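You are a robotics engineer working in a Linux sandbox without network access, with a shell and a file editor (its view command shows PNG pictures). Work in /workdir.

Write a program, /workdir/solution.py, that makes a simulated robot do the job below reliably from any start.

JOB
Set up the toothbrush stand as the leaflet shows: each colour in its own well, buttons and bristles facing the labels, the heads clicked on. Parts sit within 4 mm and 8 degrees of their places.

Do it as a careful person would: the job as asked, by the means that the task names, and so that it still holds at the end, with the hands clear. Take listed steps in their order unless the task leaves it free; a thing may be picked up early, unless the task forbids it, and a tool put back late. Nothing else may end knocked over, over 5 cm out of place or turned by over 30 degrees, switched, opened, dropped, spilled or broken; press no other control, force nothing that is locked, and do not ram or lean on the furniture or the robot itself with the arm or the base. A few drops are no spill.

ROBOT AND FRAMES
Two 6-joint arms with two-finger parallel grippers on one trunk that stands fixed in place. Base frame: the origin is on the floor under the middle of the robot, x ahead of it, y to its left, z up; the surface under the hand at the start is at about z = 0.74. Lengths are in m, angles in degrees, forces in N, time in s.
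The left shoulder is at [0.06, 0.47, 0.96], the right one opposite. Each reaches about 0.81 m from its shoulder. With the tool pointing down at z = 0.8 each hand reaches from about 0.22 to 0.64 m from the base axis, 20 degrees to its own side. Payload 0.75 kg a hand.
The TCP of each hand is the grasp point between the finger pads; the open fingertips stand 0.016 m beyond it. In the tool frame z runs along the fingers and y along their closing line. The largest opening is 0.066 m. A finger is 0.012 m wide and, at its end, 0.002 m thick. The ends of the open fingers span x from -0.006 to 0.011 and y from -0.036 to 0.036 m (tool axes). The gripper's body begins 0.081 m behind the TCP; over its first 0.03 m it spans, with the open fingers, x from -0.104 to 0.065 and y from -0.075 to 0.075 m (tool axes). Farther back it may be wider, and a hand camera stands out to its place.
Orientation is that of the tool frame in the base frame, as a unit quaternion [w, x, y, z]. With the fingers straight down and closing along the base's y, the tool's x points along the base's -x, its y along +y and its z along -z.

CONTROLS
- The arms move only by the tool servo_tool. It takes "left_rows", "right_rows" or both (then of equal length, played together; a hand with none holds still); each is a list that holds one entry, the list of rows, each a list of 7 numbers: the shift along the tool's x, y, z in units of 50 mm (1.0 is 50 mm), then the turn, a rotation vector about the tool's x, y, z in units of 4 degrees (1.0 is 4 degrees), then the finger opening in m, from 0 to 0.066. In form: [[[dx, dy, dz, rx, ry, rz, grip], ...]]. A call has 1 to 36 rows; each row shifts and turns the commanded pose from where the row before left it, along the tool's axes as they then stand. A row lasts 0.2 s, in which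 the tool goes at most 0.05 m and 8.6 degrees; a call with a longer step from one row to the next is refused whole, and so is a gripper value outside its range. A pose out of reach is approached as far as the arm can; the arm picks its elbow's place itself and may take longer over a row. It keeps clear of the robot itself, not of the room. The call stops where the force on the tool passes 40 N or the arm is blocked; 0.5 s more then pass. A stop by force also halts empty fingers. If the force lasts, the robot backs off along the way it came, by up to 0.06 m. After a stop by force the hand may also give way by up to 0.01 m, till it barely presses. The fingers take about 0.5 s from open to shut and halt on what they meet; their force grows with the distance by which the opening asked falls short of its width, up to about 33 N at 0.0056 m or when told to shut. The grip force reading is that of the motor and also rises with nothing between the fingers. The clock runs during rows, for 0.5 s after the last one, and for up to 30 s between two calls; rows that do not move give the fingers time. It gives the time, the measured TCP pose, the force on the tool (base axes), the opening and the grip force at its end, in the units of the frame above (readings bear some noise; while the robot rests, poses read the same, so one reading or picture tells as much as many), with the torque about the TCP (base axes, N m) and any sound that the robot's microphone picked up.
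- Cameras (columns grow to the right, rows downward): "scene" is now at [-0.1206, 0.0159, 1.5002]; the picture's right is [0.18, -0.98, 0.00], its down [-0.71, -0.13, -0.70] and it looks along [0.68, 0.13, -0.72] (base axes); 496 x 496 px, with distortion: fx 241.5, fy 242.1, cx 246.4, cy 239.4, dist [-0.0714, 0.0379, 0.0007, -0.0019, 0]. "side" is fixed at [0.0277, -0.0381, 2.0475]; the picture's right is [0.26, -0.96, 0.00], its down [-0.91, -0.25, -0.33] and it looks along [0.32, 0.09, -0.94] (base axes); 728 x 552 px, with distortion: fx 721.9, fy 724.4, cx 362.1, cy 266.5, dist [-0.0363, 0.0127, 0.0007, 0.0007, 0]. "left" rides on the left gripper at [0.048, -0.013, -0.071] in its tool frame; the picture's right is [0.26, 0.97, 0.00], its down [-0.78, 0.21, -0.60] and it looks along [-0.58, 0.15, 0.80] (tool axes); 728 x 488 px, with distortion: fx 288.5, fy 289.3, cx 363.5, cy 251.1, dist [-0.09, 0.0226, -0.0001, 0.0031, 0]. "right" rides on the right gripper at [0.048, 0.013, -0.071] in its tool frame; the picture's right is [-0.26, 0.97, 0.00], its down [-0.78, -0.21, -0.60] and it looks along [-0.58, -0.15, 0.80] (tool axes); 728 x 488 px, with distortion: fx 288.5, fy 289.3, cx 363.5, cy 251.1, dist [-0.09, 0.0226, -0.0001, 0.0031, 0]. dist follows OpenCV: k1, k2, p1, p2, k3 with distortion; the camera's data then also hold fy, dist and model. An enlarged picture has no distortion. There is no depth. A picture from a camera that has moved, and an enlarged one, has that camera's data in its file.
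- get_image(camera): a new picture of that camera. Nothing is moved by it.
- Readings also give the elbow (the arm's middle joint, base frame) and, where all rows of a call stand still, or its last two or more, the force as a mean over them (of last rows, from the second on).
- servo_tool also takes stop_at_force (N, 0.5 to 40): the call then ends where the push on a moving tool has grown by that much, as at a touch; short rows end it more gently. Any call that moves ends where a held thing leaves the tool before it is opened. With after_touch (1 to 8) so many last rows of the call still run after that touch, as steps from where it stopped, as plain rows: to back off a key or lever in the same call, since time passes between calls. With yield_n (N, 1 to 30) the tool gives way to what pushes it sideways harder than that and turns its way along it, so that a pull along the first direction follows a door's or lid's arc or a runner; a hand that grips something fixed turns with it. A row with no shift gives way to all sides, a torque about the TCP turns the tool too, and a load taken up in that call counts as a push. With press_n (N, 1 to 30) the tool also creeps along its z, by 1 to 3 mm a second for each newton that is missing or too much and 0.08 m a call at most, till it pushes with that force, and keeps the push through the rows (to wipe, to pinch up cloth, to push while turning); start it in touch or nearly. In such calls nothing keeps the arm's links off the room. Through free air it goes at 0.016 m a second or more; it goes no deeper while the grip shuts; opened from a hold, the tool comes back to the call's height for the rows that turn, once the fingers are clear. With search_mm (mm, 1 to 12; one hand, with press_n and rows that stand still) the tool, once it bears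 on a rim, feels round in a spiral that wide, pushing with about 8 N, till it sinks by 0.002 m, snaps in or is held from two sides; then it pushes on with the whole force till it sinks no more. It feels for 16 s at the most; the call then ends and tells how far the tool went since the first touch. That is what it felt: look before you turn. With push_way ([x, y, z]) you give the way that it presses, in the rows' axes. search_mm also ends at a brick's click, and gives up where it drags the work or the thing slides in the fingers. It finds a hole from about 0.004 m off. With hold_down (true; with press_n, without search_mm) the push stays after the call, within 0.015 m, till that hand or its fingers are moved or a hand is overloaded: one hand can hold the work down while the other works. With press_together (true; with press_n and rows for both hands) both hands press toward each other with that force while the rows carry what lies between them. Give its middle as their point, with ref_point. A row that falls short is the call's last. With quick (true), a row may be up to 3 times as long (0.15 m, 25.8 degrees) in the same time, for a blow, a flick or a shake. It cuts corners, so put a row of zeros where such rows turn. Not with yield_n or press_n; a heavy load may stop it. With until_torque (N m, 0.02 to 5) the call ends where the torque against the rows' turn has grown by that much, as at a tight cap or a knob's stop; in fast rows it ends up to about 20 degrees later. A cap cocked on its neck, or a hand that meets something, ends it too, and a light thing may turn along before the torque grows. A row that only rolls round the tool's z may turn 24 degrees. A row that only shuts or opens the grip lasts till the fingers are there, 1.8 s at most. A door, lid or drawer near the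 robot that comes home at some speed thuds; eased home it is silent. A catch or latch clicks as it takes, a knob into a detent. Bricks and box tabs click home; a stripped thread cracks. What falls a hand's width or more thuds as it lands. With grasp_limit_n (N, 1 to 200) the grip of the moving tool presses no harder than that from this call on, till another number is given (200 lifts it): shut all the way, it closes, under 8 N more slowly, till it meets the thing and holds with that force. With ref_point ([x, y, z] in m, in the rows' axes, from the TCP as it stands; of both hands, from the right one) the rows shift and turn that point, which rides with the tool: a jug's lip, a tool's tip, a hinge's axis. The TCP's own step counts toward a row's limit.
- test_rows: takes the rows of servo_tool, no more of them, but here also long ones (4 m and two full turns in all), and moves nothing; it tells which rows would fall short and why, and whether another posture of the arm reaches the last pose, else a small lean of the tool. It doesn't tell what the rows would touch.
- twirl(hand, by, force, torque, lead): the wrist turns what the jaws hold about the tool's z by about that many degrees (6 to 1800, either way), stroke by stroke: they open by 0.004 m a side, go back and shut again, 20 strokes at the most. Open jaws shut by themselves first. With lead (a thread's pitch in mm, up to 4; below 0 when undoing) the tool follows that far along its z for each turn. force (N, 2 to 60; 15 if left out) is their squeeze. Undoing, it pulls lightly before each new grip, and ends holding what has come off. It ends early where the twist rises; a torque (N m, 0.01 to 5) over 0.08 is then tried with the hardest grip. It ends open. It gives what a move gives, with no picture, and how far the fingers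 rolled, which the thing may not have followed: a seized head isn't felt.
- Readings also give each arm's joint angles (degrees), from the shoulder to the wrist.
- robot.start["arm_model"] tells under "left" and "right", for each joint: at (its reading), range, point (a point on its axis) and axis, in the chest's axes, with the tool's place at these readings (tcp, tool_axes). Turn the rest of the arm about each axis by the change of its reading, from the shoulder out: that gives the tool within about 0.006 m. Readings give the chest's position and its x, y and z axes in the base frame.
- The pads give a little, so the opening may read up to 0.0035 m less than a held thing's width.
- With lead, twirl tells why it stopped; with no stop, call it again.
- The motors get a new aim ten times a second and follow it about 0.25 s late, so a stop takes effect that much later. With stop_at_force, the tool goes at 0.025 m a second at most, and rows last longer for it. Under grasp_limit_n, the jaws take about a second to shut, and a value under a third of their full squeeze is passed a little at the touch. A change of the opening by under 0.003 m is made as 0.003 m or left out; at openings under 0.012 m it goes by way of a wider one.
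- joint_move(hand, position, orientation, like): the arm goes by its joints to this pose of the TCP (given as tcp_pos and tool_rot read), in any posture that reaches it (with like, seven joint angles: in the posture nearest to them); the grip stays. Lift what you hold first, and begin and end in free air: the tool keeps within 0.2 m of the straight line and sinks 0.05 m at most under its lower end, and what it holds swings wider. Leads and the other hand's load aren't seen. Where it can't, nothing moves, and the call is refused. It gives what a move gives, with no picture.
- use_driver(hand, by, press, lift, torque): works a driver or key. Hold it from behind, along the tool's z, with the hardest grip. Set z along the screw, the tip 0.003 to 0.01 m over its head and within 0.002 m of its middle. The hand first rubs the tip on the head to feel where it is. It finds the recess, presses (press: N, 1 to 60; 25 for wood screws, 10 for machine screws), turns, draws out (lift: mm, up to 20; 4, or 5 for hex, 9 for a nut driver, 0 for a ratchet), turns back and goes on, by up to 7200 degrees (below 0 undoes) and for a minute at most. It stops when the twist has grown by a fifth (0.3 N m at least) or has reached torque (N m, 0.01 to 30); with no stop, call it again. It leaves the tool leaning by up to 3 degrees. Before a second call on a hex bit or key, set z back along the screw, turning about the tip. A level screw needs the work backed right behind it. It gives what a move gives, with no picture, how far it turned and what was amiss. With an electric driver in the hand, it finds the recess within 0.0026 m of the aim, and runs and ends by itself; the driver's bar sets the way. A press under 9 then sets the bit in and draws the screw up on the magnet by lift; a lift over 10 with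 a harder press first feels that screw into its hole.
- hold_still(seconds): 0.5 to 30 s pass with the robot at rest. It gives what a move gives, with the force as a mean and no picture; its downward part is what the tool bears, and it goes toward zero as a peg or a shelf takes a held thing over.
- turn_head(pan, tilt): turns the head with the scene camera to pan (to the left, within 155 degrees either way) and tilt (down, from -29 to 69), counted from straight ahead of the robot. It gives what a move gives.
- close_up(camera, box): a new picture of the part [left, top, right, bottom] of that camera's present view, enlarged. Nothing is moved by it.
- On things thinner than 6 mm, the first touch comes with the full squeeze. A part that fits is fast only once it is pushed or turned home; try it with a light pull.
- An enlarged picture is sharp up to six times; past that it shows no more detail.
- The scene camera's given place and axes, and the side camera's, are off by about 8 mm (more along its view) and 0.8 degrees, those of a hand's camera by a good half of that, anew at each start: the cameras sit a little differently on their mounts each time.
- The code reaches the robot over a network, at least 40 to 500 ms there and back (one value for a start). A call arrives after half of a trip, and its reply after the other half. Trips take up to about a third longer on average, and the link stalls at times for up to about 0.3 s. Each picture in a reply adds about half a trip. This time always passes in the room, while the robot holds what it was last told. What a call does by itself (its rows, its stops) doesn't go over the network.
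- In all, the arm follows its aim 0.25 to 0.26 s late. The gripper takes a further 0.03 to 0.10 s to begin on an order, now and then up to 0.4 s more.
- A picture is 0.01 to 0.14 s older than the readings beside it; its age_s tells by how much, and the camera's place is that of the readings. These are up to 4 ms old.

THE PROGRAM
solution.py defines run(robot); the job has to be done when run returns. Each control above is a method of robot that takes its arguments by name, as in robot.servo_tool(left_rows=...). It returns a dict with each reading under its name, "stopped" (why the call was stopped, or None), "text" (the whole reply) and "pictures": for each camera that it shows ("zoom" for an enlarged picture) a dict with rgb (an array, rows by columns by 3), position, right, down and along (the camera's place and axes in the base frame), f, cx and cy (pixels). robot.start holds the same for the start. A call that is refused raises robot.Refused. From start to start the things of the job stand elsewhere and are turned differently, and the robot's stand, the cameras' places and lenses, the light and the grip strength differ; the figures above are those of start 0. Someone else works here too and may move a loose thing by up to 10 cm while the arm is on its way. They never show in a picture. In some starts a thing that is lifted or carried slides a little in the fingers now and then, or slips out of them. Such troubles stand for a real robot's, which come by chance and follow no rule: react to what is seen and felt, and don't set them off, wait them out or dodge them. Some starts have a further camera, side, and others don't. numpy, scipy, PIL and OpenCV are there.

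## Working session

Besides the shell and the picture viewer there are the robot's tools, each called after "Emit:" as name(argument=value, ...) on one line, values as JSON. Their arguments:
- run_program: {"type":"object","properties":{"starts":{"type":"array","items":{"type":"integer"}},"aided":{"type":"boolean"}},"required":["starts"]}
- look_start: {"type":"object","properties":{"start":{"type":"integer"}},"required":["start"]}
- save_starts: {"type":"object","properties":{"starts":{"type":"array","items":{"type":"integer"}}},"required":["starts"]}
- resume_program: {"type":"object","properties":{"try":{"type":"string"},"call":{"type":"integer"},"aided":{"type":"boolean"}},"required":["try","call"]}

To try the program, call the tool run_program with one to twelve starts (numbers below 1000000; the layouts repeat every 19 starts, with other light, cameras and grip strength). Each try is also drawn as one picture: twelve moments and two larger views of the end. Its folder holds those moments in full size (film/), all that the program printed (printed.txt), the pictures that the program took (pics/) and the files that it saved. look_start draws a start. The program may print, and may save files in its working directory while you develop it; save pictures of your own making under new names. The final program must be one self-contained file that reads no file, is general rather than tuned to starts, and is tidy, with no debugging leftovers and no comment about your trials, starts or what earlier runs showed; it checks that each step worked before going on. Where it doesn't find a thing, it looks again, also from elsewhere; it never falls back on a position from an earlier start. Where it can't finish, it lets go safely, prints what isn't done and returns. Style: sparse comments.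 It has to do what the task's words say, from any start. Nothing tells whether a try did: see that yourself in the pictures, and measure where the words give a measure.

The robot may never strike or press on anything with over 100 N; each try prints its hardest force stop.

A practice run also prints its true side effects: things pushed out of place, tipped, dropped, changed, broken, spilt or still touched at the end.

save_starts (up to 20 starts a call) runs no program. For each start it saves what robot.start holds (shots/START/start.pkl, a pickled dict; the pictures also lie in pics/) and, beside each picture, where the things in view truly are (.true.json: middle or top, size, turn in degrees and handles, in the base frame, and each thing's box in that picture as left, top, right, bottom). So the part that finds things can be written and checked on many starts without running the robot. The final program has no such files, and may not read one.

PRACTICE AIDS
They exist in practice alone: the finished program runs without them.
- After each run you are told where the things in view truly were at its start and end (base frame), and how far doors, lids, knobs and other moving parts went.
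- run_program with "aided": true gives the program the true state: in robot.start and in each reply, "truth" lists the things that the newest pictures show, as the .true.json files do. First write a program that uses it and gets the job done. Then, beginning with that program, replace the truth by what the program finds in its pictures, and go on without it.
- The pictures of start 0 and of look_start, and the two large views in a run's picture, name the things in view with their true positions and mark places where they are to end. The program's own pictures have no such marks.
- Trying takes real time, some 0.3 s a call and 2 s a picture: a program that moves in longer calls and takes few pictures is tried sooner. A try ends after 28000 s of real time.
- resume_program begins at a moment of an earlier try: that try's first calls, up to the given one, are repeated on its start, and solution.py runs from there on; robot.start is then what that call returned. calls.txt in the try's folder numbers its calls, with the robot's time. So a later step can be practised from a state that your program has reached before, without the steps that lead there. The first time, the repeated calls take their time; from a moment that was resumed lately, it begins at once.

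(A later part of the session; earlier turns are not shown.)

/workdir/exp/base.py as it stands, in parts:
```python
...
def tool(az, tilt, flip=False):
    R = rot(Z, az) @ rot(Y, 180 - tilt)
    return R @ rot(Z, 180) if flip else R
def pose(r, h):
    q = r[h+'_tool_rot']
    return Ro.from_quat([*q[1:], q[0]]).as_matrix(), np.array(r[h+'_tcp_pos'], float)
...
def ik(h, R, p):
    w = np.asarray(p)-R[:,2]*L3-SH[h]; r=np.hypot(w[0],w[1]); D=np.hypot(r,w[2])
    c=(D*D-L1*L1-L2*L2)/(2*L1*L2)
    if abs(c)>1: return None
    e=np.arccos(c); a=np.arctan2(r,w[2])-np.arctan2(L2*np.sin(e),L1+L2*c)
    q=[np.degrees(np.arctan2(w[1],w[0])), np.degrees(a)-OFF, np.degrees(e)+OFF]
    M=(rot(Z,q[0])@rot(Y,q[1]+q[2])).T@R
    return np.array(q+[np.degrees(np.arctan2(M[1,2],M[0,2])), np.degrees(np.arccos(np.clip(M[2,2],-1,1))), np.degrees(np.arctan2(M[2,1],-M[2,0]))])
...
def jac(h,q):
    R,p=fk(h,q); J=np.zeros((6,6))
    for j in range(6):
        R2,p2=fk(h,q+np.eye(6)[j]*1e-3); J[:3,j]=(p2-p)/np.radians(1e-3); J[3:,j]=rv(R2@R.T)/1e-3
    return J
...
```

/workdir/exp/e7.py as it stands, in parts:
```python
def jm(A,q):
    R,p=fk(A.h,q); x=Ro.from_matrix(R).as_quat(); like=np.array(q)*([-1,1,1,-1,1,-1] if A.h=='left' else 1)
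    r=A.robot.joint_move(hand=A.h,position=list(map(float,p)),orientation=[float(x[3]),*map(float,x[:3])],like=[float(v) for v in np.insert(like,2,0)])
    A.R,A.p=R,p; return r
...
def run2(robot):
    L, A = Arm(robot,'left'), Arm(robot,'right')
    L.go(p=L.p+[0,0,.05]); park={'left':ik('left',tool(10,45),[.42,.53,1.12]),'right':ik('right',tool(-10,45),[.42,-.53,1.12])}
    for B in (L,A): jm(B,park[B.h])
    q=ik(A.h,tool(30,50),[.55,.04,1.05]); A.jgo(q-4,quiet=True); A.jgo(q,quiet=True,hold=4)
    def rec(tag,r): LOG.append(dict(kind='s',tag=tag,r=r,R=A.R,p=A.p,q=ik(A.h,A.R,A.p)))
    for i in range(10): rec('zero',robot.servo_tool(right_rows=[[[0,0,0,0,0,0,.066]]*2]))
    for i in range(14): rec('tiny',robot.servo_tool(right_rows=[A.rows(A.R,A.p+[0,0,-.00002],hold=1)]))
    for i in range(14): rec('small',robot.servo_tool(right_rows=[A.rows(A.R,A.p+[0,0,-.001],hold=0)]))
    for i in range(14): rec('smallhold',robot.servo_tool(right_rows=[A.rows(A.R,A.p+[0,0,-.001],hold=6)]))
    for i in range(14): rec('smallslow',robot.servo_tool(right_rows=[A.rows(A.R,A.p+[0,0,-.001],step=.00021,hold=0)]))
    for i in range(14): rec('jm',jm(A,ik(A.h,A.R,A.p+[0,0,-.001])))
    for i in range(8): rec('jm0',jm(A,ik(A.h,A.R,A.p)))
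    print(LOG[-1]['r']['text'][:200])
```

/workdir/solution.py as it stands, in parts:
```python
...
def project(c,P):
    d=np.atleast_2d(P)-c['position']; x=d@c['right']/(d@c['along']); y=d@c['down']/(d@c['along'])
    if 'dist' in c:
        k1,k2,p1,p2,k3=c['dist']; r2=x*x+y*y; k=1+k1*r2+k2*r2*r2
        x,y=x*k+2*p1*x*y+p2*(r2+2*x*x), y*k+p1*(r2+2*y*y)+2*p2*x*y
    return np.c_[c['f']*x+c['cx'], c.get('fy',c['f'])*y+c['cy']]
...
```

View /workdir/pics/m.png

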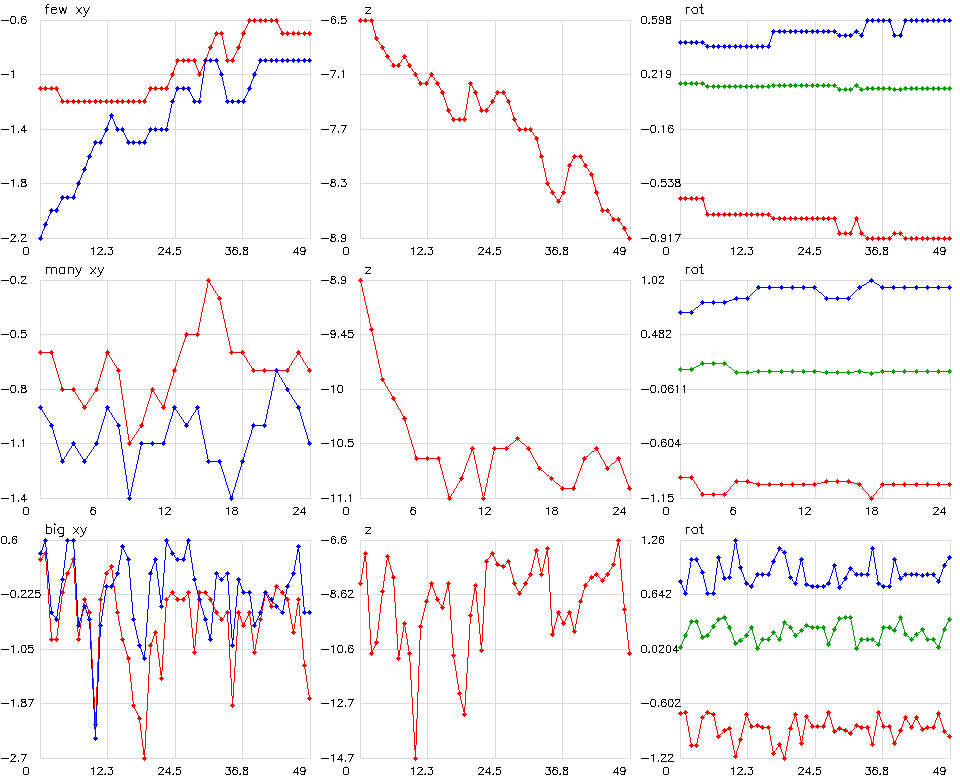

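```bash
cd /workdir && python3 - <<'E'
s=open('exp/e7.py').read()
a=s.index("    q=ik(A.h,tool(30,50)")
s=s[:a]+'''    q=ik(A.h,tool(45,30),[.45,-.15,1.0]); amp=np.array([.15,.5,.3,.2,.2,.25])
    for k in (8,-6,4,-3,2,-1,0): jm(A,q+k*amp)
    for j in range(6):
        D=[];Q=[]
        for s in (1,-1,1,-1,1,-1):
            jm(A,q+s*amp*np.eye(6)[j]); r=robot.hold_still(seconds=.5)
            qq=ik(A.h,*pose(r,A.h)); D.append(s*jac(A.h,q).T@np.r_[r['right_force'],r['right_torque']]); Q.append(s*qq)
        dq=np.mean(Q,0); print(j,(np.mean(D,0)/np.radians(amp[j]-dq[j])).round(0),dq.round(2))
'''
open('exp/e9.py','w').write(s)
E
cat exp/base.py exp/e9.py > solution.py
```

```text
(no output)
```

Emit:
run_program(starts=[1])

```text
start 1: the program ran to its end; ended at 85 s after 82 calls; force stops 0; side effects: none; picture: runs/012_start1/film.png
truly, at the start (base frame, m): toothbrush stand middle [0.424, 0.095, 0.753], turned -94.0 degrees; pink brush handle middle [0.475, 0.341, 0.831], turned -94.0 degrees; pink ring middle [0.426, 0.372, 0.744], turned -40.0 degrees; brush hood middle [0.574, -0.213, 0.785], turned -47.0 degrees; blue brush handle middle [0.531, 0.306, 0.831], turned -98.0 degrees; blue ring middle [0.513, 0.174, 0.744], turned 17.0 degrees; brush hood middle [0.255, -0.1, 0.785], turned 2.0 degrees; green brush handle middle [0.619, 0.202, 0.831], turned -84.0 degrees; green ring middle [0.395, 0.476, 0.744], turned 94.0 degrees; brush hood middle [0.543, -0.032, 0.785], turned -81.0 degrees; sand timer middle [0.342, 0.136, 0.781], turned -153.0 degrees; brush head middle [0.363, -0.088, 0.786], turned -76.0 degrees; brush head middle [0.374, -0.132, 0.786], turned -76.0 degrees; brush head middle [0.385, -0.175, 0.786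], turned -76.0 degrees; peg block middle [0.375, -0.132, 0.75], turned -76.0 degrees
truly, at the end (base frame, m): toothbrush stand middle [0.424, 0.095, 0.753], turned -94.0 degrees; pink brush handle middle [0.475, 0.341, 0.831], turned -94.0 degrees; pink ring middle [0.426, 0.372, 0.744], turned -40.0 degrees; brush hood middle [0.574, -0.213, 0.785], turned -47.0 degrees; blue brush handle middle [0.531, 0.306, 0.831], turned -98.0 degrees; blue ring middle [0.513, 0.174, 0.744], turned 17.0 degrees; brush hood middle [0.255, -0.1, 0.785], turned 2.0 degrees; green brush handle middle [0.619, 0.202, 0.831], turned -84.0 degrees; green ring middle [0.395, 0.476, 0.744], turned 94.0 degrees; brush hood middle [0.543, -0.032, 0.785], turned -81.0 degrees; sand timer middle [0.342, 0.136, 0.781], turned -153.0 degrees; brush head middle [0.363, -0.088, 0.786], turned -76.0 degrees; brush head middle [0.374, -0.132, 0.786], turned -76.0 degrees; brush head middle [0.385, -0.175, 0.786], turned -76.0 degrees; peg block middle [0.375, -0.132, 0.75], turned -76.0 degrees; toothbrush stand leaflet middle [0.766, 0.064, 0.873], turned -90.0 degrees
 left t 1.1 cmd [0.3334 0.1182 1.0347] err mm [ -1.1   1.5 -10.8] deg [ 1.03  0.8  -0.  ] F [-3.4, 3.1, -8.3] w 0.066 0.0 None []
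0 [-97. -15. -97. -10. -48.   3.] [ 0.    0.01 -0.01  0.    0.02  0.  ]
1 [   3. -146.  -68.    9.   18.    3.] [-0.    0.01  0.01 -0.   -0.03 -0.01]
2 [ -59. -173. -376.    3. -211.    6.] [-0.02 -0.    0.03  0.07 -0.03 -0.15]
3 [ -7. 155. 376. -23. 168.  -4.] [ 0.   -0.    0.    0.04 -0.01  0.01]
4 [-91.  56. 136.  -7. -20.  11.] [ 0.01 -0.    0.01 -0.04  0.05  0.  ]
5 [10. 10. 14.  1.  8. -1.] [ 0.    0.   -0.    0.01 -0.   -0.03]
```

```bash
cd /workdir
cat > src/a_geometry.py <<'E'
"""Sets up the toothbrush stand in the leaflet's order: timer, handles, rings, heads, hoods.

One Kalman filter holds the arms' joint offsets, the cameras' mounts and the pose of every thing.
It is fed by fitting the things' outlines to the edges in the pictures. Grips and paths are planned
against that model, and each step is checked by sight before the next one begins.
"""
import itertools

import cv2
import numpy as np
from scipy.ndimage import maximum_filter
from scipy.sparse.csgraph import dijkstra
from scipy.spatial.transform import Rotation

MM = 0.001
TABLE = 0.74
X, Y, Z = np.eye(3)


class Setback(Exception):
    """A step did not work out."""


# ---------------------------------------------------------------- geometry

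def norm(v):
    return np.linalg.norm(v, axis=-1)


def unit(v):
    v = np.asarray(v, float)
    return v / np.maximum(norm(v), 1e-12)[..., None]


def wrap(degrees):
    return (degrees + 180) % 360 - 180


def turn(axis, degrees):
    angle = np.radians(degrees)
    i, j = (axis + 1) % 3, (axis + 2) % 3
    T = np.zeros(np.shape(angle) + (4, 4))
    T[..., axis, axis] = T[..., 3, 3] = 1
    T[..., i, i] = T[..., j, j] = np.cos(angle)
    T[..., j, i], T[..., i, j] = np.sin(angle), -np.sin(angle)
    return T


def shift(x=0.0, y=0.0, z=0.0):
    offset = np.stack(np.broadcast_arrays(x, y, z), -1)
    T = np.broadcast_to(np.eye(4), offset.shape[:-1] + (4, 4)).copy()
    T[..., :3, 3] = offset
    return T


def frame(rotation, position):
    T = shift(*position)
    T[:3, :3] = rotation
    return T


def inv(T):
    out = T.copy()
    out[..., :3, :3] = np.swapaxes(T[..., :3, :3], -1, -2)
    out[..., :3, 3] = -(out[..., :3, :3] @ T[..., :3, 3:])[..., 0]
    return out


def apply(T, points):
    points = np.asarray(points, float)
    offset = T[..., :3, 3] if points.ndim == 1 else T[..., None, :3, 3]
    return points @ np.swapaxes(T[..., :3, :3], -1, -2) + offset


def exp(step):
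    return frame(Rotation.from_rotvec(step[3:]).as_matrix(), step[:3])


def log(T):
    return np.r_[T[:3, 3], Rotation.from_matrix(T[:3, :3]).as_rotvec()]


def adjoint(T):
    R = T[:3, :3]
    return np.block([[R, np.cross(T[:3, 3], R.T).T], [np.zeros((3, 3)), R]])


def heading(v):
    return np.degrees(np.arctan2(v[..., 1], v[..., 0]))


def yaw(T):
    return heading(T[..., :3, 0])


def lean(T):
    return np.degrees(np.arccos(np.clip(T[..., 2, 2], -1, 1)))


def spread(mm, degrees):
    """Covariance of a pose from the standard deviations of its shifts and turns."""
    return np.diag(np.r_[np.ones(3) * mm * MM, np.radians(np.ones(3) * degrees)] ** 2)


# ---------------------------------------------------------------- the arm's build

UPPER_ARM = np.array([0.06, 0.0, 0.3])
FOREARM = 0.3
HAND = 0.1997
JOINT_AXES = (2, 1, 1, 2, 1, 2)
JOINT_LOW = np.array([-110, -70, 24, -160, 11, -168])
JOINT_HIGH = np.array([110, 66, 160, 160, 120, 168])
WIDEST = 0.066


def forward(q):
    """Frames of the six joints and of the tool, from the shoulder."""
    steps = (None, None, shift(*UPPER_ARM), shift(z=FOREARM), None, None)
    T, frames = np.eye(4), []
    for i, (axis, step) in enumerate(zip(JOINT_AXES, steps)):
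        T = (T if step is None else T @ step) @ turn(axis, q[..., i])
        frames.append(T)
    return frames + [T @ shift(z=HAND)]


def inverse(T):
    """Joint angles for a tool pose; the elbow comes out straight where it is out of reach."""
    wrist = T[..., :3, 3] - HAND * T[..., :3, 2]
    upper, crook = norm(UPPER_ARM), np.arctan2(UPPER_ARM[0], UPPER_ARM[2])
    bend = np.arccos(np.clip((norm(wrist) ** 2 - upper ** 2 - FOREARM ** 2) / (2 * upper * FOREARM), -1, 1))
    rise = np.arctan2(norm(wrist[..., :2]), wrist[..., 2])
    rise = rise - np.arctan2(FOREARM * np.sin(bend), upper + FOREARM * np.cos(bend))
    waist, shoulder, elbow = heading(wrist), np.degrees(rise - crook), np.degrees(bend + crook)
    M = inv(turn(2, waist) @ turn(1, shoulder + elbow)) @ T
    twist = np.degrees(np.arctan2(M[..., 2, 1], -M[..., 2, 0]))
    return np.stack([waist, shoulder, elbow, heading(M[..., :3, 2]), lean(M), twist], -1)


def twists(frames):
    """Each joint's motion per radian, as columns (velocity at the origin, turn)."""
    axes = np.array([T[:3, axis] for T, axis in zip(frames, JOINT_AXES)])
    return np.c_[np.cross([T[:3, 3] for T in frames[:6]], axes), axes].T


def finger_balls():
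    """Balls (x, y, z, radius in mm) that fill the finger on the +y side of a shut gripper."""
    balls = []
    for back in (1, 4, 8, 13, 19, 26, 35, 46, 59):
        radius = 0.9 + 0.17 * back
        low, high = -3 - 0.4 * back + radius, 9 + (0.2 if back < 50 else 0.3) * back - radius
        balls += [(x, 0.107 * back + radius, 16 - back, radius) for x in np.linspace(low, high, 3 + (back < 20))]
    return balls + [(x, 24, z, 18) for x in (-10, 8) for z in (-62, -80)]


FINGER = np.array(finger_balls()) * MM
PALM = np.array([(x, y, -94, 14) for x in (-20, 0, 20) for y in range(-63, 64, 21)]
                + [(-10, 0, -120, 36), (0, 0, -160, 38), (0, 0, -200, 38),
                   (-55, 0, -125, 24), (-88, 0, -112, 33)]) * MM
LENS_BALLS = np.array([(53, -14, -80, 17), (32, -8, -86, 9)]) * MM
FOREARM_BALLS = np.array([(0, 0, z, 36) for z in range(0, 280, 45)]) * MM
UPPER_ARM_BALLS = np.array([(0, 0, z, 48) for z in range(0, 301, 60)]) * MM
E
cat > src/b_shapes.py <<'E'


# ---------------------------------------------------------------- shapes
# Sizes are in mm, with the origin in the middle of a thing's foot and its front towards -y.
# An outline has a row for each edge point: place, tangent, outward direction, paint, gain.

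def tint(*rgb):
    return unit(np.array(rgb) - np.mean(rgb))


PAINT = {"pink": tint(165, 80, 120), "blue": tint(30, 85, 160), "green": tint(35, 125, 50),
         "orange": tint(150, 75, 20), "wood": tint(180, 140, 85), "clear": tint(95, 108, 114),
         "light": unit([1, 1, 1]), "dark": -unit([1, 1, 1]), "plain": np.zeros(3)}
COLOURS = ("pink", "blue", "green")
WELLS = (-78, -26, 26, 78)
WELL_Y, WELL_FLOOR, STAND_TOP = 4, 6, 26
LABEL_HALF, LABEL_FRONT, LABEL_BACK, LABEL_Z = 19.88, -33.45, -20.55, 26.5
PEGS, BLOCK_TOP = (-45, 0, 45), 10
SHOULDER, SHAFT_TIP, HEAD_SEAT = 150, 182, 159
LEAFLET_SLOPE = turn(0, -28)


def edge_rows(points, tangent, outward, paint, gain=1.0):
    rows = np.empty((len(points), 13))
    for k, column in enumerate((points, tangent, outward, PAINT[paint])):
        rows[:, 3 * k:3 * k + 3] = column
    rows[:, 12] = gain
    return rows


def line(a, b, outward, paint, step=5.0, gain=1.0):
    a, b = np.array(a, float), np.array(b, float)
    count = max(1, round(norm(b - a) / step))
    return edge_rows(a + (b - a) * (np.arange(count)[:, None] + 0.5) / count, b - a, outward, paint, gain)


def rectangle(x0, x1, y0, y1, z, paint, step=5.0):
    return np.vstack([line((x0, y, z), (x1, y, z), way * Y, paint, step) for y, way in ((y0, -1), (y1, 1))]
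                     + [line((x, y0, z), (x, y1, z), way * X, paint, step) for x, way in ((x0, -1), (x1, 1))])


def moved(T, rows):
    rows = rows.copy()
    rows[:, :9] = (rows[:, :9].reshape(-1, 3) @ T[:3, :3].T).reshape(-1, 9)
    rows[:, :3] += T[:3, 3]
    return rows


def spokes(angles):
    return np.c_[np.cos(angles), np.sin(angles), np.zeros(len(angles))]


def lathe(eye, profile, step=3.0, gain=1.0):
    """Silhouette and paint borders of a body turned about z; profile: (radius, z, paint up to the next)."""
    corners = np.array([p[:2] for p in profile], float)
    along = unit(np.diff(corners, axis=0))
    normals = along[:, ::-1] * [1, -1]
    distance, towards = max(norm(eye[:2]), 1e-6), np.arctan2(eye[1], eye[0])
    angles = np.radians(np.arange(7.5, 360, 15))
    out = spokes(towards + angles)
    facing = (normals[:, :1] * (distance * np.cos(angles) - corners[:-1, :1])
              + normals[:, 1:] * (eye[2] - corners[:-1, 1:]))
    rows = [np.empty((0, 13))]
    for i, (r, z, paint) in enumerate(profile[:-1]):
        if paint is None:
            continue
        (r2, z2), (nr, nz) = corners[i + 1], normals[i]
        cosine = (r - nz * (eye[2] - z) / nr) / distance if abs(nr) > 1e-6 else 2
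        if abs(cosine) < 1 and abs(z2 - z) > 2:
            for side in spokes(towards + np.arccos(cosine) * np.array([-1, 1])):
                rows.append(line(side * r + Z * z, side * r2 + Z * z2, side * nr + Z * nz, paint, step, gain))
        before = profile[i - 1][2] if i else None
        if before is None:
            continue
        points, tangent = out * r + Z * z, np.cross(Z, out)
        if along[i - 1] @ normals[i] > 0.01:
            rim = (facing[i - 1] * facing[i] < 0) & (np.arange(len(out)) % (1 + (r < 7)) == 0)
            blend = normals[i - 1] * abs(facing[i])[:, None] + normals[i] * abs(facing[i - 1])[:, None]
            rows.append(edge_rows(points, tangent, out * blend[:, :1] + Z * blend[:, 1:], paint, gain)[rim])
        elif before != paint:
            seen = np.minimum(facing[i - 1], facing[i]) > 0.25 * distance
            way, colour = (1, before) if paint == "plain" else (-1, paint)
            rows.append(edge_rows(points, tangent, way * Z, colour, gain)[seen])
    return np.vstack(rows)


def slab(eye, half_x, half_y, top, corner, fillet, paint, step):
    """Silhouette of a flat box with rounded top edges, along its straight stretches."""
    rows = []
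    for out, half, length in ((X, half_x, half_y), (-X, half_x, half_y), (Y, half_y, half_x), (-Y, half_y, half_x)):
        along = np.cross(Z, out)
        near = eye @ out > half
        centre = out * (half - fillet) + Z * (fillet if near else top - fillet)
        normal = unit(np.cross(along, eye - centre))
        normal *= np.sign(normal @ (out + (-Z if near else Z)))
        middle, reach = centre + normal * fillet, along * (length - corner)
        rows.append(line(middle - reach, middle + reach, normal, paint, step))
    return np.vstack(rows)


def stand_outline(eye, _):
    rows = [slab(eye, 112, 40, STAND_TOP, 13, 1, "light", 8)]
    for x in WELLS:
        rows.append(rectangle(x - LABEL_HALF, x + LABEL_HALF, LABEL_FRONT, LABEL_BACK, LABEL_Z, "dark", 5.5))
        out = spokes(np.arctan2(eye[1] - WELL_Y, eye[0] - x) + np.radians(np.linspace(-65, 65, 9)))
        radius = 13.5 if x == WELLS[3] else 15.3
        rows.append(edge_rows(out * radius + [x, WELL_Y, STAND_TOP], np.cross(Z, out), out, "dark"))
    return np.vstack(rows)


def block_outline(eye, _):
    return slab(eye, 70, 22, BLOCK_TOP, 4, 1, "wood", 5)


def leaflet_outline(eye, _):
    board = rectangle(-210, 210, 0, 297, 0, "light", 20)
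    return moved(shift(y=-96) @ LEAFLET_SLOPE @ turn(0, 90), board)


def handle_outline(eye, colour):
    rows = [lathe(eye, [(0, 0, "plain"), (13, 0, "plain"), (14, 1, "plain"), (14, 26, colour), (14, 118, "plain"),
                        (14, 149, "plain"), (13, 150, "plain"), (5.8, 150, "plain"), (5.8, 157, None),
                        (2.5, 158, "plain"), (2.5, 177, "plain"), (1.2, 182, "plain"), (0, 182, None)], 3.5)]
    return np.vstack(rows)


def timer_outline(eye, _):
    return lathe(eye, [(0, 0, "orange"), (12, 0, "orange"), (12, 21, "orange"), (11.6, 21, "plain"),
                       (11.6, 70, "orange"), (12, 70, "orange"), (12, 81, "orange"), (11, 82, "orange"),
                       (0, 82, None)], 2.5)


def ring_outline(eye, colour):
    return lathe(eye, [(6.2, 0, colour), (11, 0, colour), (11, 8.4, colour), (10.4, 9, colour), (7.4, 9, "plain"),
                       (6.2, 7.8, "plain"), (6.2, 0, None)], 2.0)


def head_outline(eye, _):
    stem = lathe(eye, [(0, 0, "plain"), (7, 0, "plain"), (7, 22, "plain"), (4, 34, "plain"), (3.5, 58, None)], 2.0)
    T = shift(z=65) @ turn(0, 90)
    disc = lathe(apply(inv(T), eye), [(0, -3.5, "plain"), (7, -3.5, "plain"), (7, 1.5, "plain"), (5.8, 1.5, "blue"),
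                                      (5.8, 9, "blue"), (0, 9, None)], 2.0)
    return np.vstack([stem, moved(T, disc)])


def hood_outline(eye, _):
    return lathe(eye, [(0, 0, "plain"), (14, 0, "plain"), (14, 88, "plain"), (12, 90, "plain"), (0, 90, None)],
                 3.0, gain=3.0)


def finger_outline(opening):
    rows = []
    for side in (-1, 1):
        tip, heel = np.array([8.06, side * opening / 2, 15.35]), np.array([-1.6, side * (opening / 2 - 0.2), 14.9])
        outer = tip + side * 1.76 * Y
        rows += [line(tip, heel, Z, "dark", 1.2),
                 line(heel, heel + 30 * np.array([-0.374, side * 0.107, -1]), -X - side * Y, "dark", 1.2),
                 line(outer, outer + 25 * np.array([0.197, side * 0.448, -1]), Z + side * Y, "dark", 1.2)]
    return np.vstack(rows)


def prism(half_x, half_y, corner, low, high, T=np.eye(4)):
    """An upright solid with a rounded rectangle for its section."""
    T = T @ shift(z=(low + high) / 2)
    T[:3, 3] *= MM
    return T, np.array([half_x - corner, half_y - corner, (high - low) / 2, corner]) * MM


def rod(radius, low, high):
    return prism(radius, radius, radius, low, high)


OUTLINES = {"stand": stand_outline, "block": block_outline, "leaflet": leaflet_outline, "handle": handle_outline,
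            "timer": timer_outline, "ring": ring_outline, "head": head_outline, "hood": hood_outline}
SOLIDS = {
    "stand": [prism(112, 40, 12, 0, STAND_TOP)],
    "block": [prism(70, 22, 1, 0, BLOCK_TOP)] + [prism(2.5, 2.5, 2.5, 10, 20, shift(x=x)) for x in PEGS],
    "leaflet": [prism(210, 20, 1, 0, 297, shift(y=-96) @ LEAFLET_SLOPE @ shift(y=20))],
    "handle": [rod(14, 0, SHOULDER), rod(5.8, SHOULDER, 158), rod(2.5, 158, SHAFT_TIP)],
    "timer": [rod(12, 0, 82)],
    "ring": [rod(11, 0, 9)],
    "head": [rod(7, 0, 24), rod(4, 24, 58), prism(7, 7, 7, -3.5, 9, shift(z=65) @ turn(0, 90))],
    "hood": [rod(14, 0, 90)],
}
HEIGHT = {"stand": 26, "block": 10, "leaflet": 265, "handle": 182, "timer": 82, "ring": 9, "head": 72, "hood": 90}
RADIUS = {"handle": 14, "timer": 12, "ring": 11, "head": 7, "hood": 14}
E
cat > src/c_belief.py <<'E'


# ---------------------------------------------------------------- the filter

class Belief:
    """Kalman filter over the small errors of many six-fold unknowns."""

    SIZE = 6 * 32

    def __init__(self):
        self.P = np.zeros((self.SIZE, self.SIZE))
        self.members = []

    def enrol(self, member):
        self.members.append(member)
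        return slice(6 * len(self.members) - 6, 6 * len(self.members))

    def fade(self, slot, keep, noise):
        self.P[slot] *= keep
        self.P[:, slot] *= keep
        self.P[slot, slot] += noise

    def relate(self, viewer, node):
        """The node's pose as the viewer has it, and how that hangs on the unknowns."""
        (A, JA), (B, JB) = viewer.locate(), node.locate()
        return inv(A) @ B, adjoint(inv(B)) @ (JB - JA)

    def correct(self, H, weight, pull):
        PH = self.P @ H.T
        gain = PH @ np.linalg.inv(np.eye(6) + weight @ H @ PH)
        step = gain @ pull
        self.P -= gain @ weight @ PH.T
        self.P = (self.P + self.P.T) / 2
        for member in self.members:
            member.nudge(step[member.slot])


class Offsets:
    """How far six joints truly stand from their readings, in degrees."""

    def __init__(self, belief, degrees):
        self.belief, self.slot = belief, belief.enrol(self)
        self.value, self.cov = np.zeros(6), np.diag(np.radians(degrees) ** 2)
        self.fade(0)

    def fade(self, keep):
        self.value *= keep
        self.belief.fade(self.slot, keep, (1 - keep ** 2) * self.cov)

    def nudge(self, step):
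        self.value += np.degrees(step)


class Node:
    """A frame with an uncertain pose on its parent (or in the room)."""

    def __init__(self, belief, parent=None, T=np.eye(4), cov=0):
        self.belief, self.slot = belief, belief.enrol(self)
        self.put(parent, T, cov)

    def put(self, parent, T, cov):
        self.parent, self.T = parent, T
        self.belief.fade(self.slot, 0, cov)

    def loosen(self, cov):
        self.belief.fade(self.slot, 1, cov)

    def nudge(self, step):
        self.T = self.T @ exp(step)

    @property
    def pose(self):
        return self.T if self.parent is None else self.parent.pose @ self.T

    def locate(self):
        T, J = (np.eye(4), np.zeros((6, Belief.SIZE))) if self.parent is None else self.parent.locate()
        T = T @ self.T
        J[:, self.slot] += adjoint(T)
        return T, J


class Thing(Node):
    def __init__(self, belief, kind, colour=None):
        super().__init__(belief)
        self.kind, self.colour = kind, colour
        self.name = f"{colour} {kind}" if colour else kind
        self.height = HEIGHT[kind] * MM
        self.known = False

    def outline(self, eye):
        rows = OUTLINES[self.kind](eye / MM, self.colour)
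        rows[:, :3] *= MM
        return rows

    def solids(self, pose=None):
        pose = self.pose if pose is None else pose
        return [(pose @ T, size) for T, size in SOLIDS[self.kind]]

    def corners(self):
        signs = np.array(list(itertools.product((-1, 1), repeat=3)))
        return np.vstack([apply(T, signs * (size[:3] + [size[3], size[3], 0])) for T, size in self.solids()])

    def balls(self):
        """Balls along a part's axis, in its own frame."""
        radius = RADIUS[self.kind] * MM
        if self.kind == "ring":
            return np.c_[spokes(np.arange(8) * np.pi / 4) * 6.5 * MM + Z * 4.5 * MM, np.full(8, 4.5 * MM)]
        z = np.linspace(0.7 * radius, self.height - 0.7 * radius, round(self.height / radius))
        return np.c_[0 * z, 0 * z, z, np.full(len(z), radius)]


def distance(points, solids):
    """Signed distance of each point from the nearest solid."""
    flat = points.reshape(-1, 3)
    nearest = np.full(len(flat), 1.0)
    for T, size in solids:
        p = abs((flat - T[:3, 3]) @ T[:3, :3]) - size[:3]
        across = np.hypot(np.maximum(p[:, 0], 0), np.maximum(p[:, 1], 0)) - size[3]
        across += np.minimum(np.maximum(p[:, 0], p[:, 1]), 0)
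        outside = np.hypot(np.maximum(across, 0), np.maximum(p[:, 2], 0))
        nearest = np.minimum(nearest, outside + np.minimum(np.maximum(across, p[:, 2]), 0))
    return nearest.reshape(points.shape[:-1])


def in_sight(eye, points, solids, balls):
    """Which points the eye sees past the solids and balls."""
    length = norm(eye - points)
    rays = (eye - points) / length[:, None]
    steps = np.r_[1.5, 3, 5, 8, 12, np.arange(17, 320, 8)] * MM
    samples = points[:, None] + rays[:, None] * np.minimum(steps, length[:, None])[..., None]
    seen = distance(samples, solids).min(1) > -0.7 * MM
    offset = balls[:, :3] - points[:, None]
    reach = np.clip((offset * rays[:, None]).sum(-1), 0, length[:, None])
    return seen & (norm(offset - reach[..., None] * rays[:, None]) > balls[:, 3] + MM).all(1)
E
cat > src/d_vision.py <<'E'


# ---------------------------------------------------------------- vision

EDGE_CONTRAST = 12.0
RANDOM = np.random.default_rng(0)


def told_pose(data):
    u, _, v = np.linalg.svd(np.c_[data["right"], data["down"], data["along"]])
    return frame(u @ v, data["position"])


class Camera(Node):
    def __init__(self, belief, name, data, parent, T, cov):
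        super().__init__(belief, parent, T, cov)
        self.name = name
        self.lens = np.array([[data["f"], 0, data["cx"]], [0, data["f"], data["cy"]], [0, 0, 1]])
        self.size = np.array(data["rgb"].shape[1::-1], float)
        rgb = data["rgb"].reshape(-1, 3).astype(float)
        rgb = rgb[(rgb.min(1) > 45) & (rgb.max(1) < 240)]
        self.balance = 1 / np.median(rgb / rgb.mean(1, keepdims=True), axis=0)

    def box(self, points, pad=0.012):
        """The part of the view that holds these points of the room."""
        p = apply(inv(self.pose), points)
        p[:, 2] = np.maximum(p[:, 2], 0.03)
        xy = p[:, :2] / p[:, 2:]
        xy /= (1 + 0.12 * np.minimum(norm(xy), 1.5) ** 2)[:, None] ** 0.6
        uv, margin = xy * self.lens[0, 0] + self.lens[:2, 2], pad * self.lens[0, 0] / p[:, 2:]
        low, high = np.clip((uv - margin).min(0), 0, self.size), np.clip((uv + margin).max(0), 0, self.size)
        half = self.size / 2 * np.clip(((high - low) / self.size).max(), 1 / 6, 0.99)
        middle = np.clip((low + high) / 2, half + 1, self.size - half - 1)
        return [int(round(v)) for v in (*(middle - half), *(middle + half))]


class Picture:
    """An enlarged picture, which has no distortion."""

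    def __init__(self, camera, data):
        self.camera, self.f, self.centre = camera, data["f"], np.array([data["cx"], data["cy"]])
        self.image = cv2.GaussianBlur((data["rgb"] * camera.balance).astype(np.float32), (0, 0), 0.8)
        self.size = np.array(self.image.shape[1::-1])
        self.levels = {}

    def pixels(self, points):
        return points[..., :2] / np.maximum(points[..., 2:], 0.01) * self.f + self.centre

    def holds(self, uv):
        return ((uv > 3) & (uv < self.size - 4)).all(-1)

    def colours(self, uv):
        grid = uv.reshape(len(uv), -1, 2).astype(np.float32)
        found = cv2.remap(self.image, grid, None, cv2.INTER_LINEAR, borderMode=cv2.BORDER_REPLICATE)
        return found.reshape(uv.shape[:-1] + (3,))

    def normals(self, T, rows):
        """Pixels of an outline at pose T before the camera, its outward normals, and the pixels' derivatives."""
        p = apply(T, rows[:, :3])
        lens = np.zeros((len(p), 2, 3))
        lens[:, 0, 0] = lens[:, 1, 1] = 1
        lens[:, :, 2] = -p[:, :2] / p[:, 2:]
        lens = (lens * self.f / p[:, 2:, None]) @ T[:3, :3]
        normal = unit((lens @ rows[:, 3:6, None])[..., 0])[:, ::-1] * [1, -1]
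        normal *= np.sign(((lens @ rows[:, 6:9, None])[..., 0] * normal).sum(1))[:, None]
        return self.pixels(p), normal, np.concatenate([lens, np.cross(rows[:, None, :3], lens)], -1)

    def evidence(self, uv, normal, rows, blur):
        """How well, from 0 to 1, the picture shows each edge at these pixels, when blurred by so many pixels."""
        level = int(np.clip(round(np.log2(max(blur, 1))), 0, 4))
        if level not in self.levels:
            image = self.image
            for _ in range(level):
                image = cv2.pyrDown(image)
            image = cv2.GaussianBlur(image, (0, 0), 0.7)
            self.levels[level] = np.stack([cv2.Sobel(image, -1, 1 - k, k, scale=0.3) for k in (0, 1)], 2)
        slopes = self.levels[level]
        at = np.clip(np.round(uv / 2 ** level).astype(int), 0, np.array(slopes.shape[1::-1]) - 1)
        slope = slopes[at[..., 1], at[..., 0]]
        n = normal.astype(np.float32)[..., None]
        across = slope[..., 0, :] * n[:, 0] + slope[..., 1, :] * n[:, 1]
        along = slope[..., 0, :] * n[:, 1] - slope[..., 1, :] * n[:, 0]
        strength = np.maximum(response(across, rows) - np.maximum(response(along, rows), response(-along, rows)), 0)
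        return strength / (strength + 0.6) * self.holds(uv)


def response(slope, rows):
    """Strength of an outward colour slope as the edge of each row's paint."""
    paint = rows[:, 9:12].astype(np.float32)
    painted = np.maximum(-np.einsum("...ij,ij->...i", slope, paint), 0)
    plain = np.sqrt(np.einsum("...j,...j->...", slope, slope))
    return np.where(paint.any(1), painted, plain) * (rows[:, 12] / EDGE_CONTRAST).astype(np.float32)


class Fit:
    """Fits an outline to a picture, from the pose T before the camera and its covariance."""

    def __init__(self, picture, outline, T, cov):
        self.picture, self.outline, self.expected, self.T = picture, outline, T, T
        self.cov = cov + spread(0.02, 0.005)
        self.prior = np.linalg.inv(self.cov)
        self.quality = self.count = 0
        self.rows = outline(T)
        if len(self.rows) >= 10:
            self.search()
            self.rows = outline(self.T)
        if len(self.rows) >= 10:
            self.refine()
            self.refine()

    def search(self):
        cov = self.cov
        for _ in range(7):
            rows = self.rows[::1 + len(self.rows) // 130]
            uv, normal, J = self.picture.normals(self.T, rows)
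            across = (normal[:, None] @ J)[:, 0]
            scatter = np.sqrt(np.percentile(((across @ cov) * across).sum(1), 70))
            if scatter < 0.8:
                break
            steps = RANDOM.standard_normal((1200, 6)) @ np.linalg.cholesky(cov).T
            steps[0] = 0
            total = steps + log(inv(self.expected) @ self.T)
            shown = self.picture.evidence(uv + np.moveaxis(J @ steps.T, 2, 0), normal, rows, scatter / 3)
            score = 60 * shown.mean(1) - 0.5 * ((total @ self.prior) * total).sum(1)
            best = steps[np.argsort(-score)[:25]]
            self.T = self.T @ exp(best[np.argmin(norm((best[:5] - np.median(best[:5], 0)) @ across.T))])
            cov = 0.8 * np.cov(best.T) + 0.08 * cov

    def refine(self):
        rows, reach = self.rows, 6
        uv, normal, J = self.picture.normals(self.T, rows)
        J = (normal[:, None] @ J)[:, 0]
        tangent, steps = normal[:, ::-1] * [1, -1], np.arange(-reach - 1, reach + 2)
        grid = (uv[:, None, None] + normal[:, None, None] * steps[:, None, None]
                + tangent[:, None, None] * np.array([-2.4, -1.2, 0, 1.2, 2.4])[:, None])
        profile = self.picture.colours(grid).mean(2)
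        strength = response(np.swapaxes(profile[:, 2:] - profile[:, :-2], 0, 1), rows).T
        left, middle, right = strength[:, :-2], strength[:, 1:-1], strength[:, 2:]
        peak = (middle >= left) & (middle > right) & (middle > 0.35)
        place = steps[2:-2] + 0.5 * (left - right) / np.minimum(left - 2 * middle + right, -1e-6)
        merit = peak * middle / (middle + 1)
        start, step, each = log(inv(self.expected) @ self.T), np.zeros(6), np.arange(len(rows))
        for width in (2.5, 1.6, 1.0, 0.7, 0.7):
            likely = merit / (1 + ((place - (J @ step)[:, None]) / width) ** 2) ** 2
            chosen = likely.argmax(1)
            found, trust = place[each, chosen], likely[each, chosen] / 0.5 ** 2
            weight = J.T @ (J * trust[:, None])
            step = np.linalg.solve(weight + self.prior, J.T @ (trust * found) - self.prior @ start)
        self.miss = np.where(peak[each, chosen], found - J @ step, np.inf)
        self.count = int((abs(self.miss) < 1.2).sum())
        self.quality = self.count / len(rows)
        self.weight, self.pull = weight, J.T @ (trust * found) + weight @ start
        self.T = self.T @ exp(step)
        self.surprise = (start + step) @ self.prior @ (start + step)

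    def tell(self, belief, H):
        """Passes the fit on to the filter, allowing for errors that all its edges share."""
        middle = self.rows[:, :3].mean(0)
        ray = apply(inv(self.T), np.zeros(3)) - middle
        size = np.sqrt(((self.rows[:, :3] - middle) ** 2).sum(1).mean())
        blur = np.hypot(0.08 * MM, 0.25 * norm(ray) / self.picture.f)
        shared = spread(blur / MM, np.degrees(1.5 * blur / size))
        shared[:3, :3] += np.outer(ray, ray) * (blur / size) ** 2
        A = adjoint(shift(*middle))
        damp = np.linalg.inv(np.eye(6) + self.weight @ A @ shared @ A.T)
        belief.correct(H, damp @ self.weight, damp @ self.pull)
E
cat > build.sh <<'E'
#!/bin/sh
cd /workdir && cat src/[a-z]_*.py "$@" > solution.py && python3 -m py_compile solution.py && wc -l solution.py
E
chmod +x build.sh
```

```text
(no output)
```

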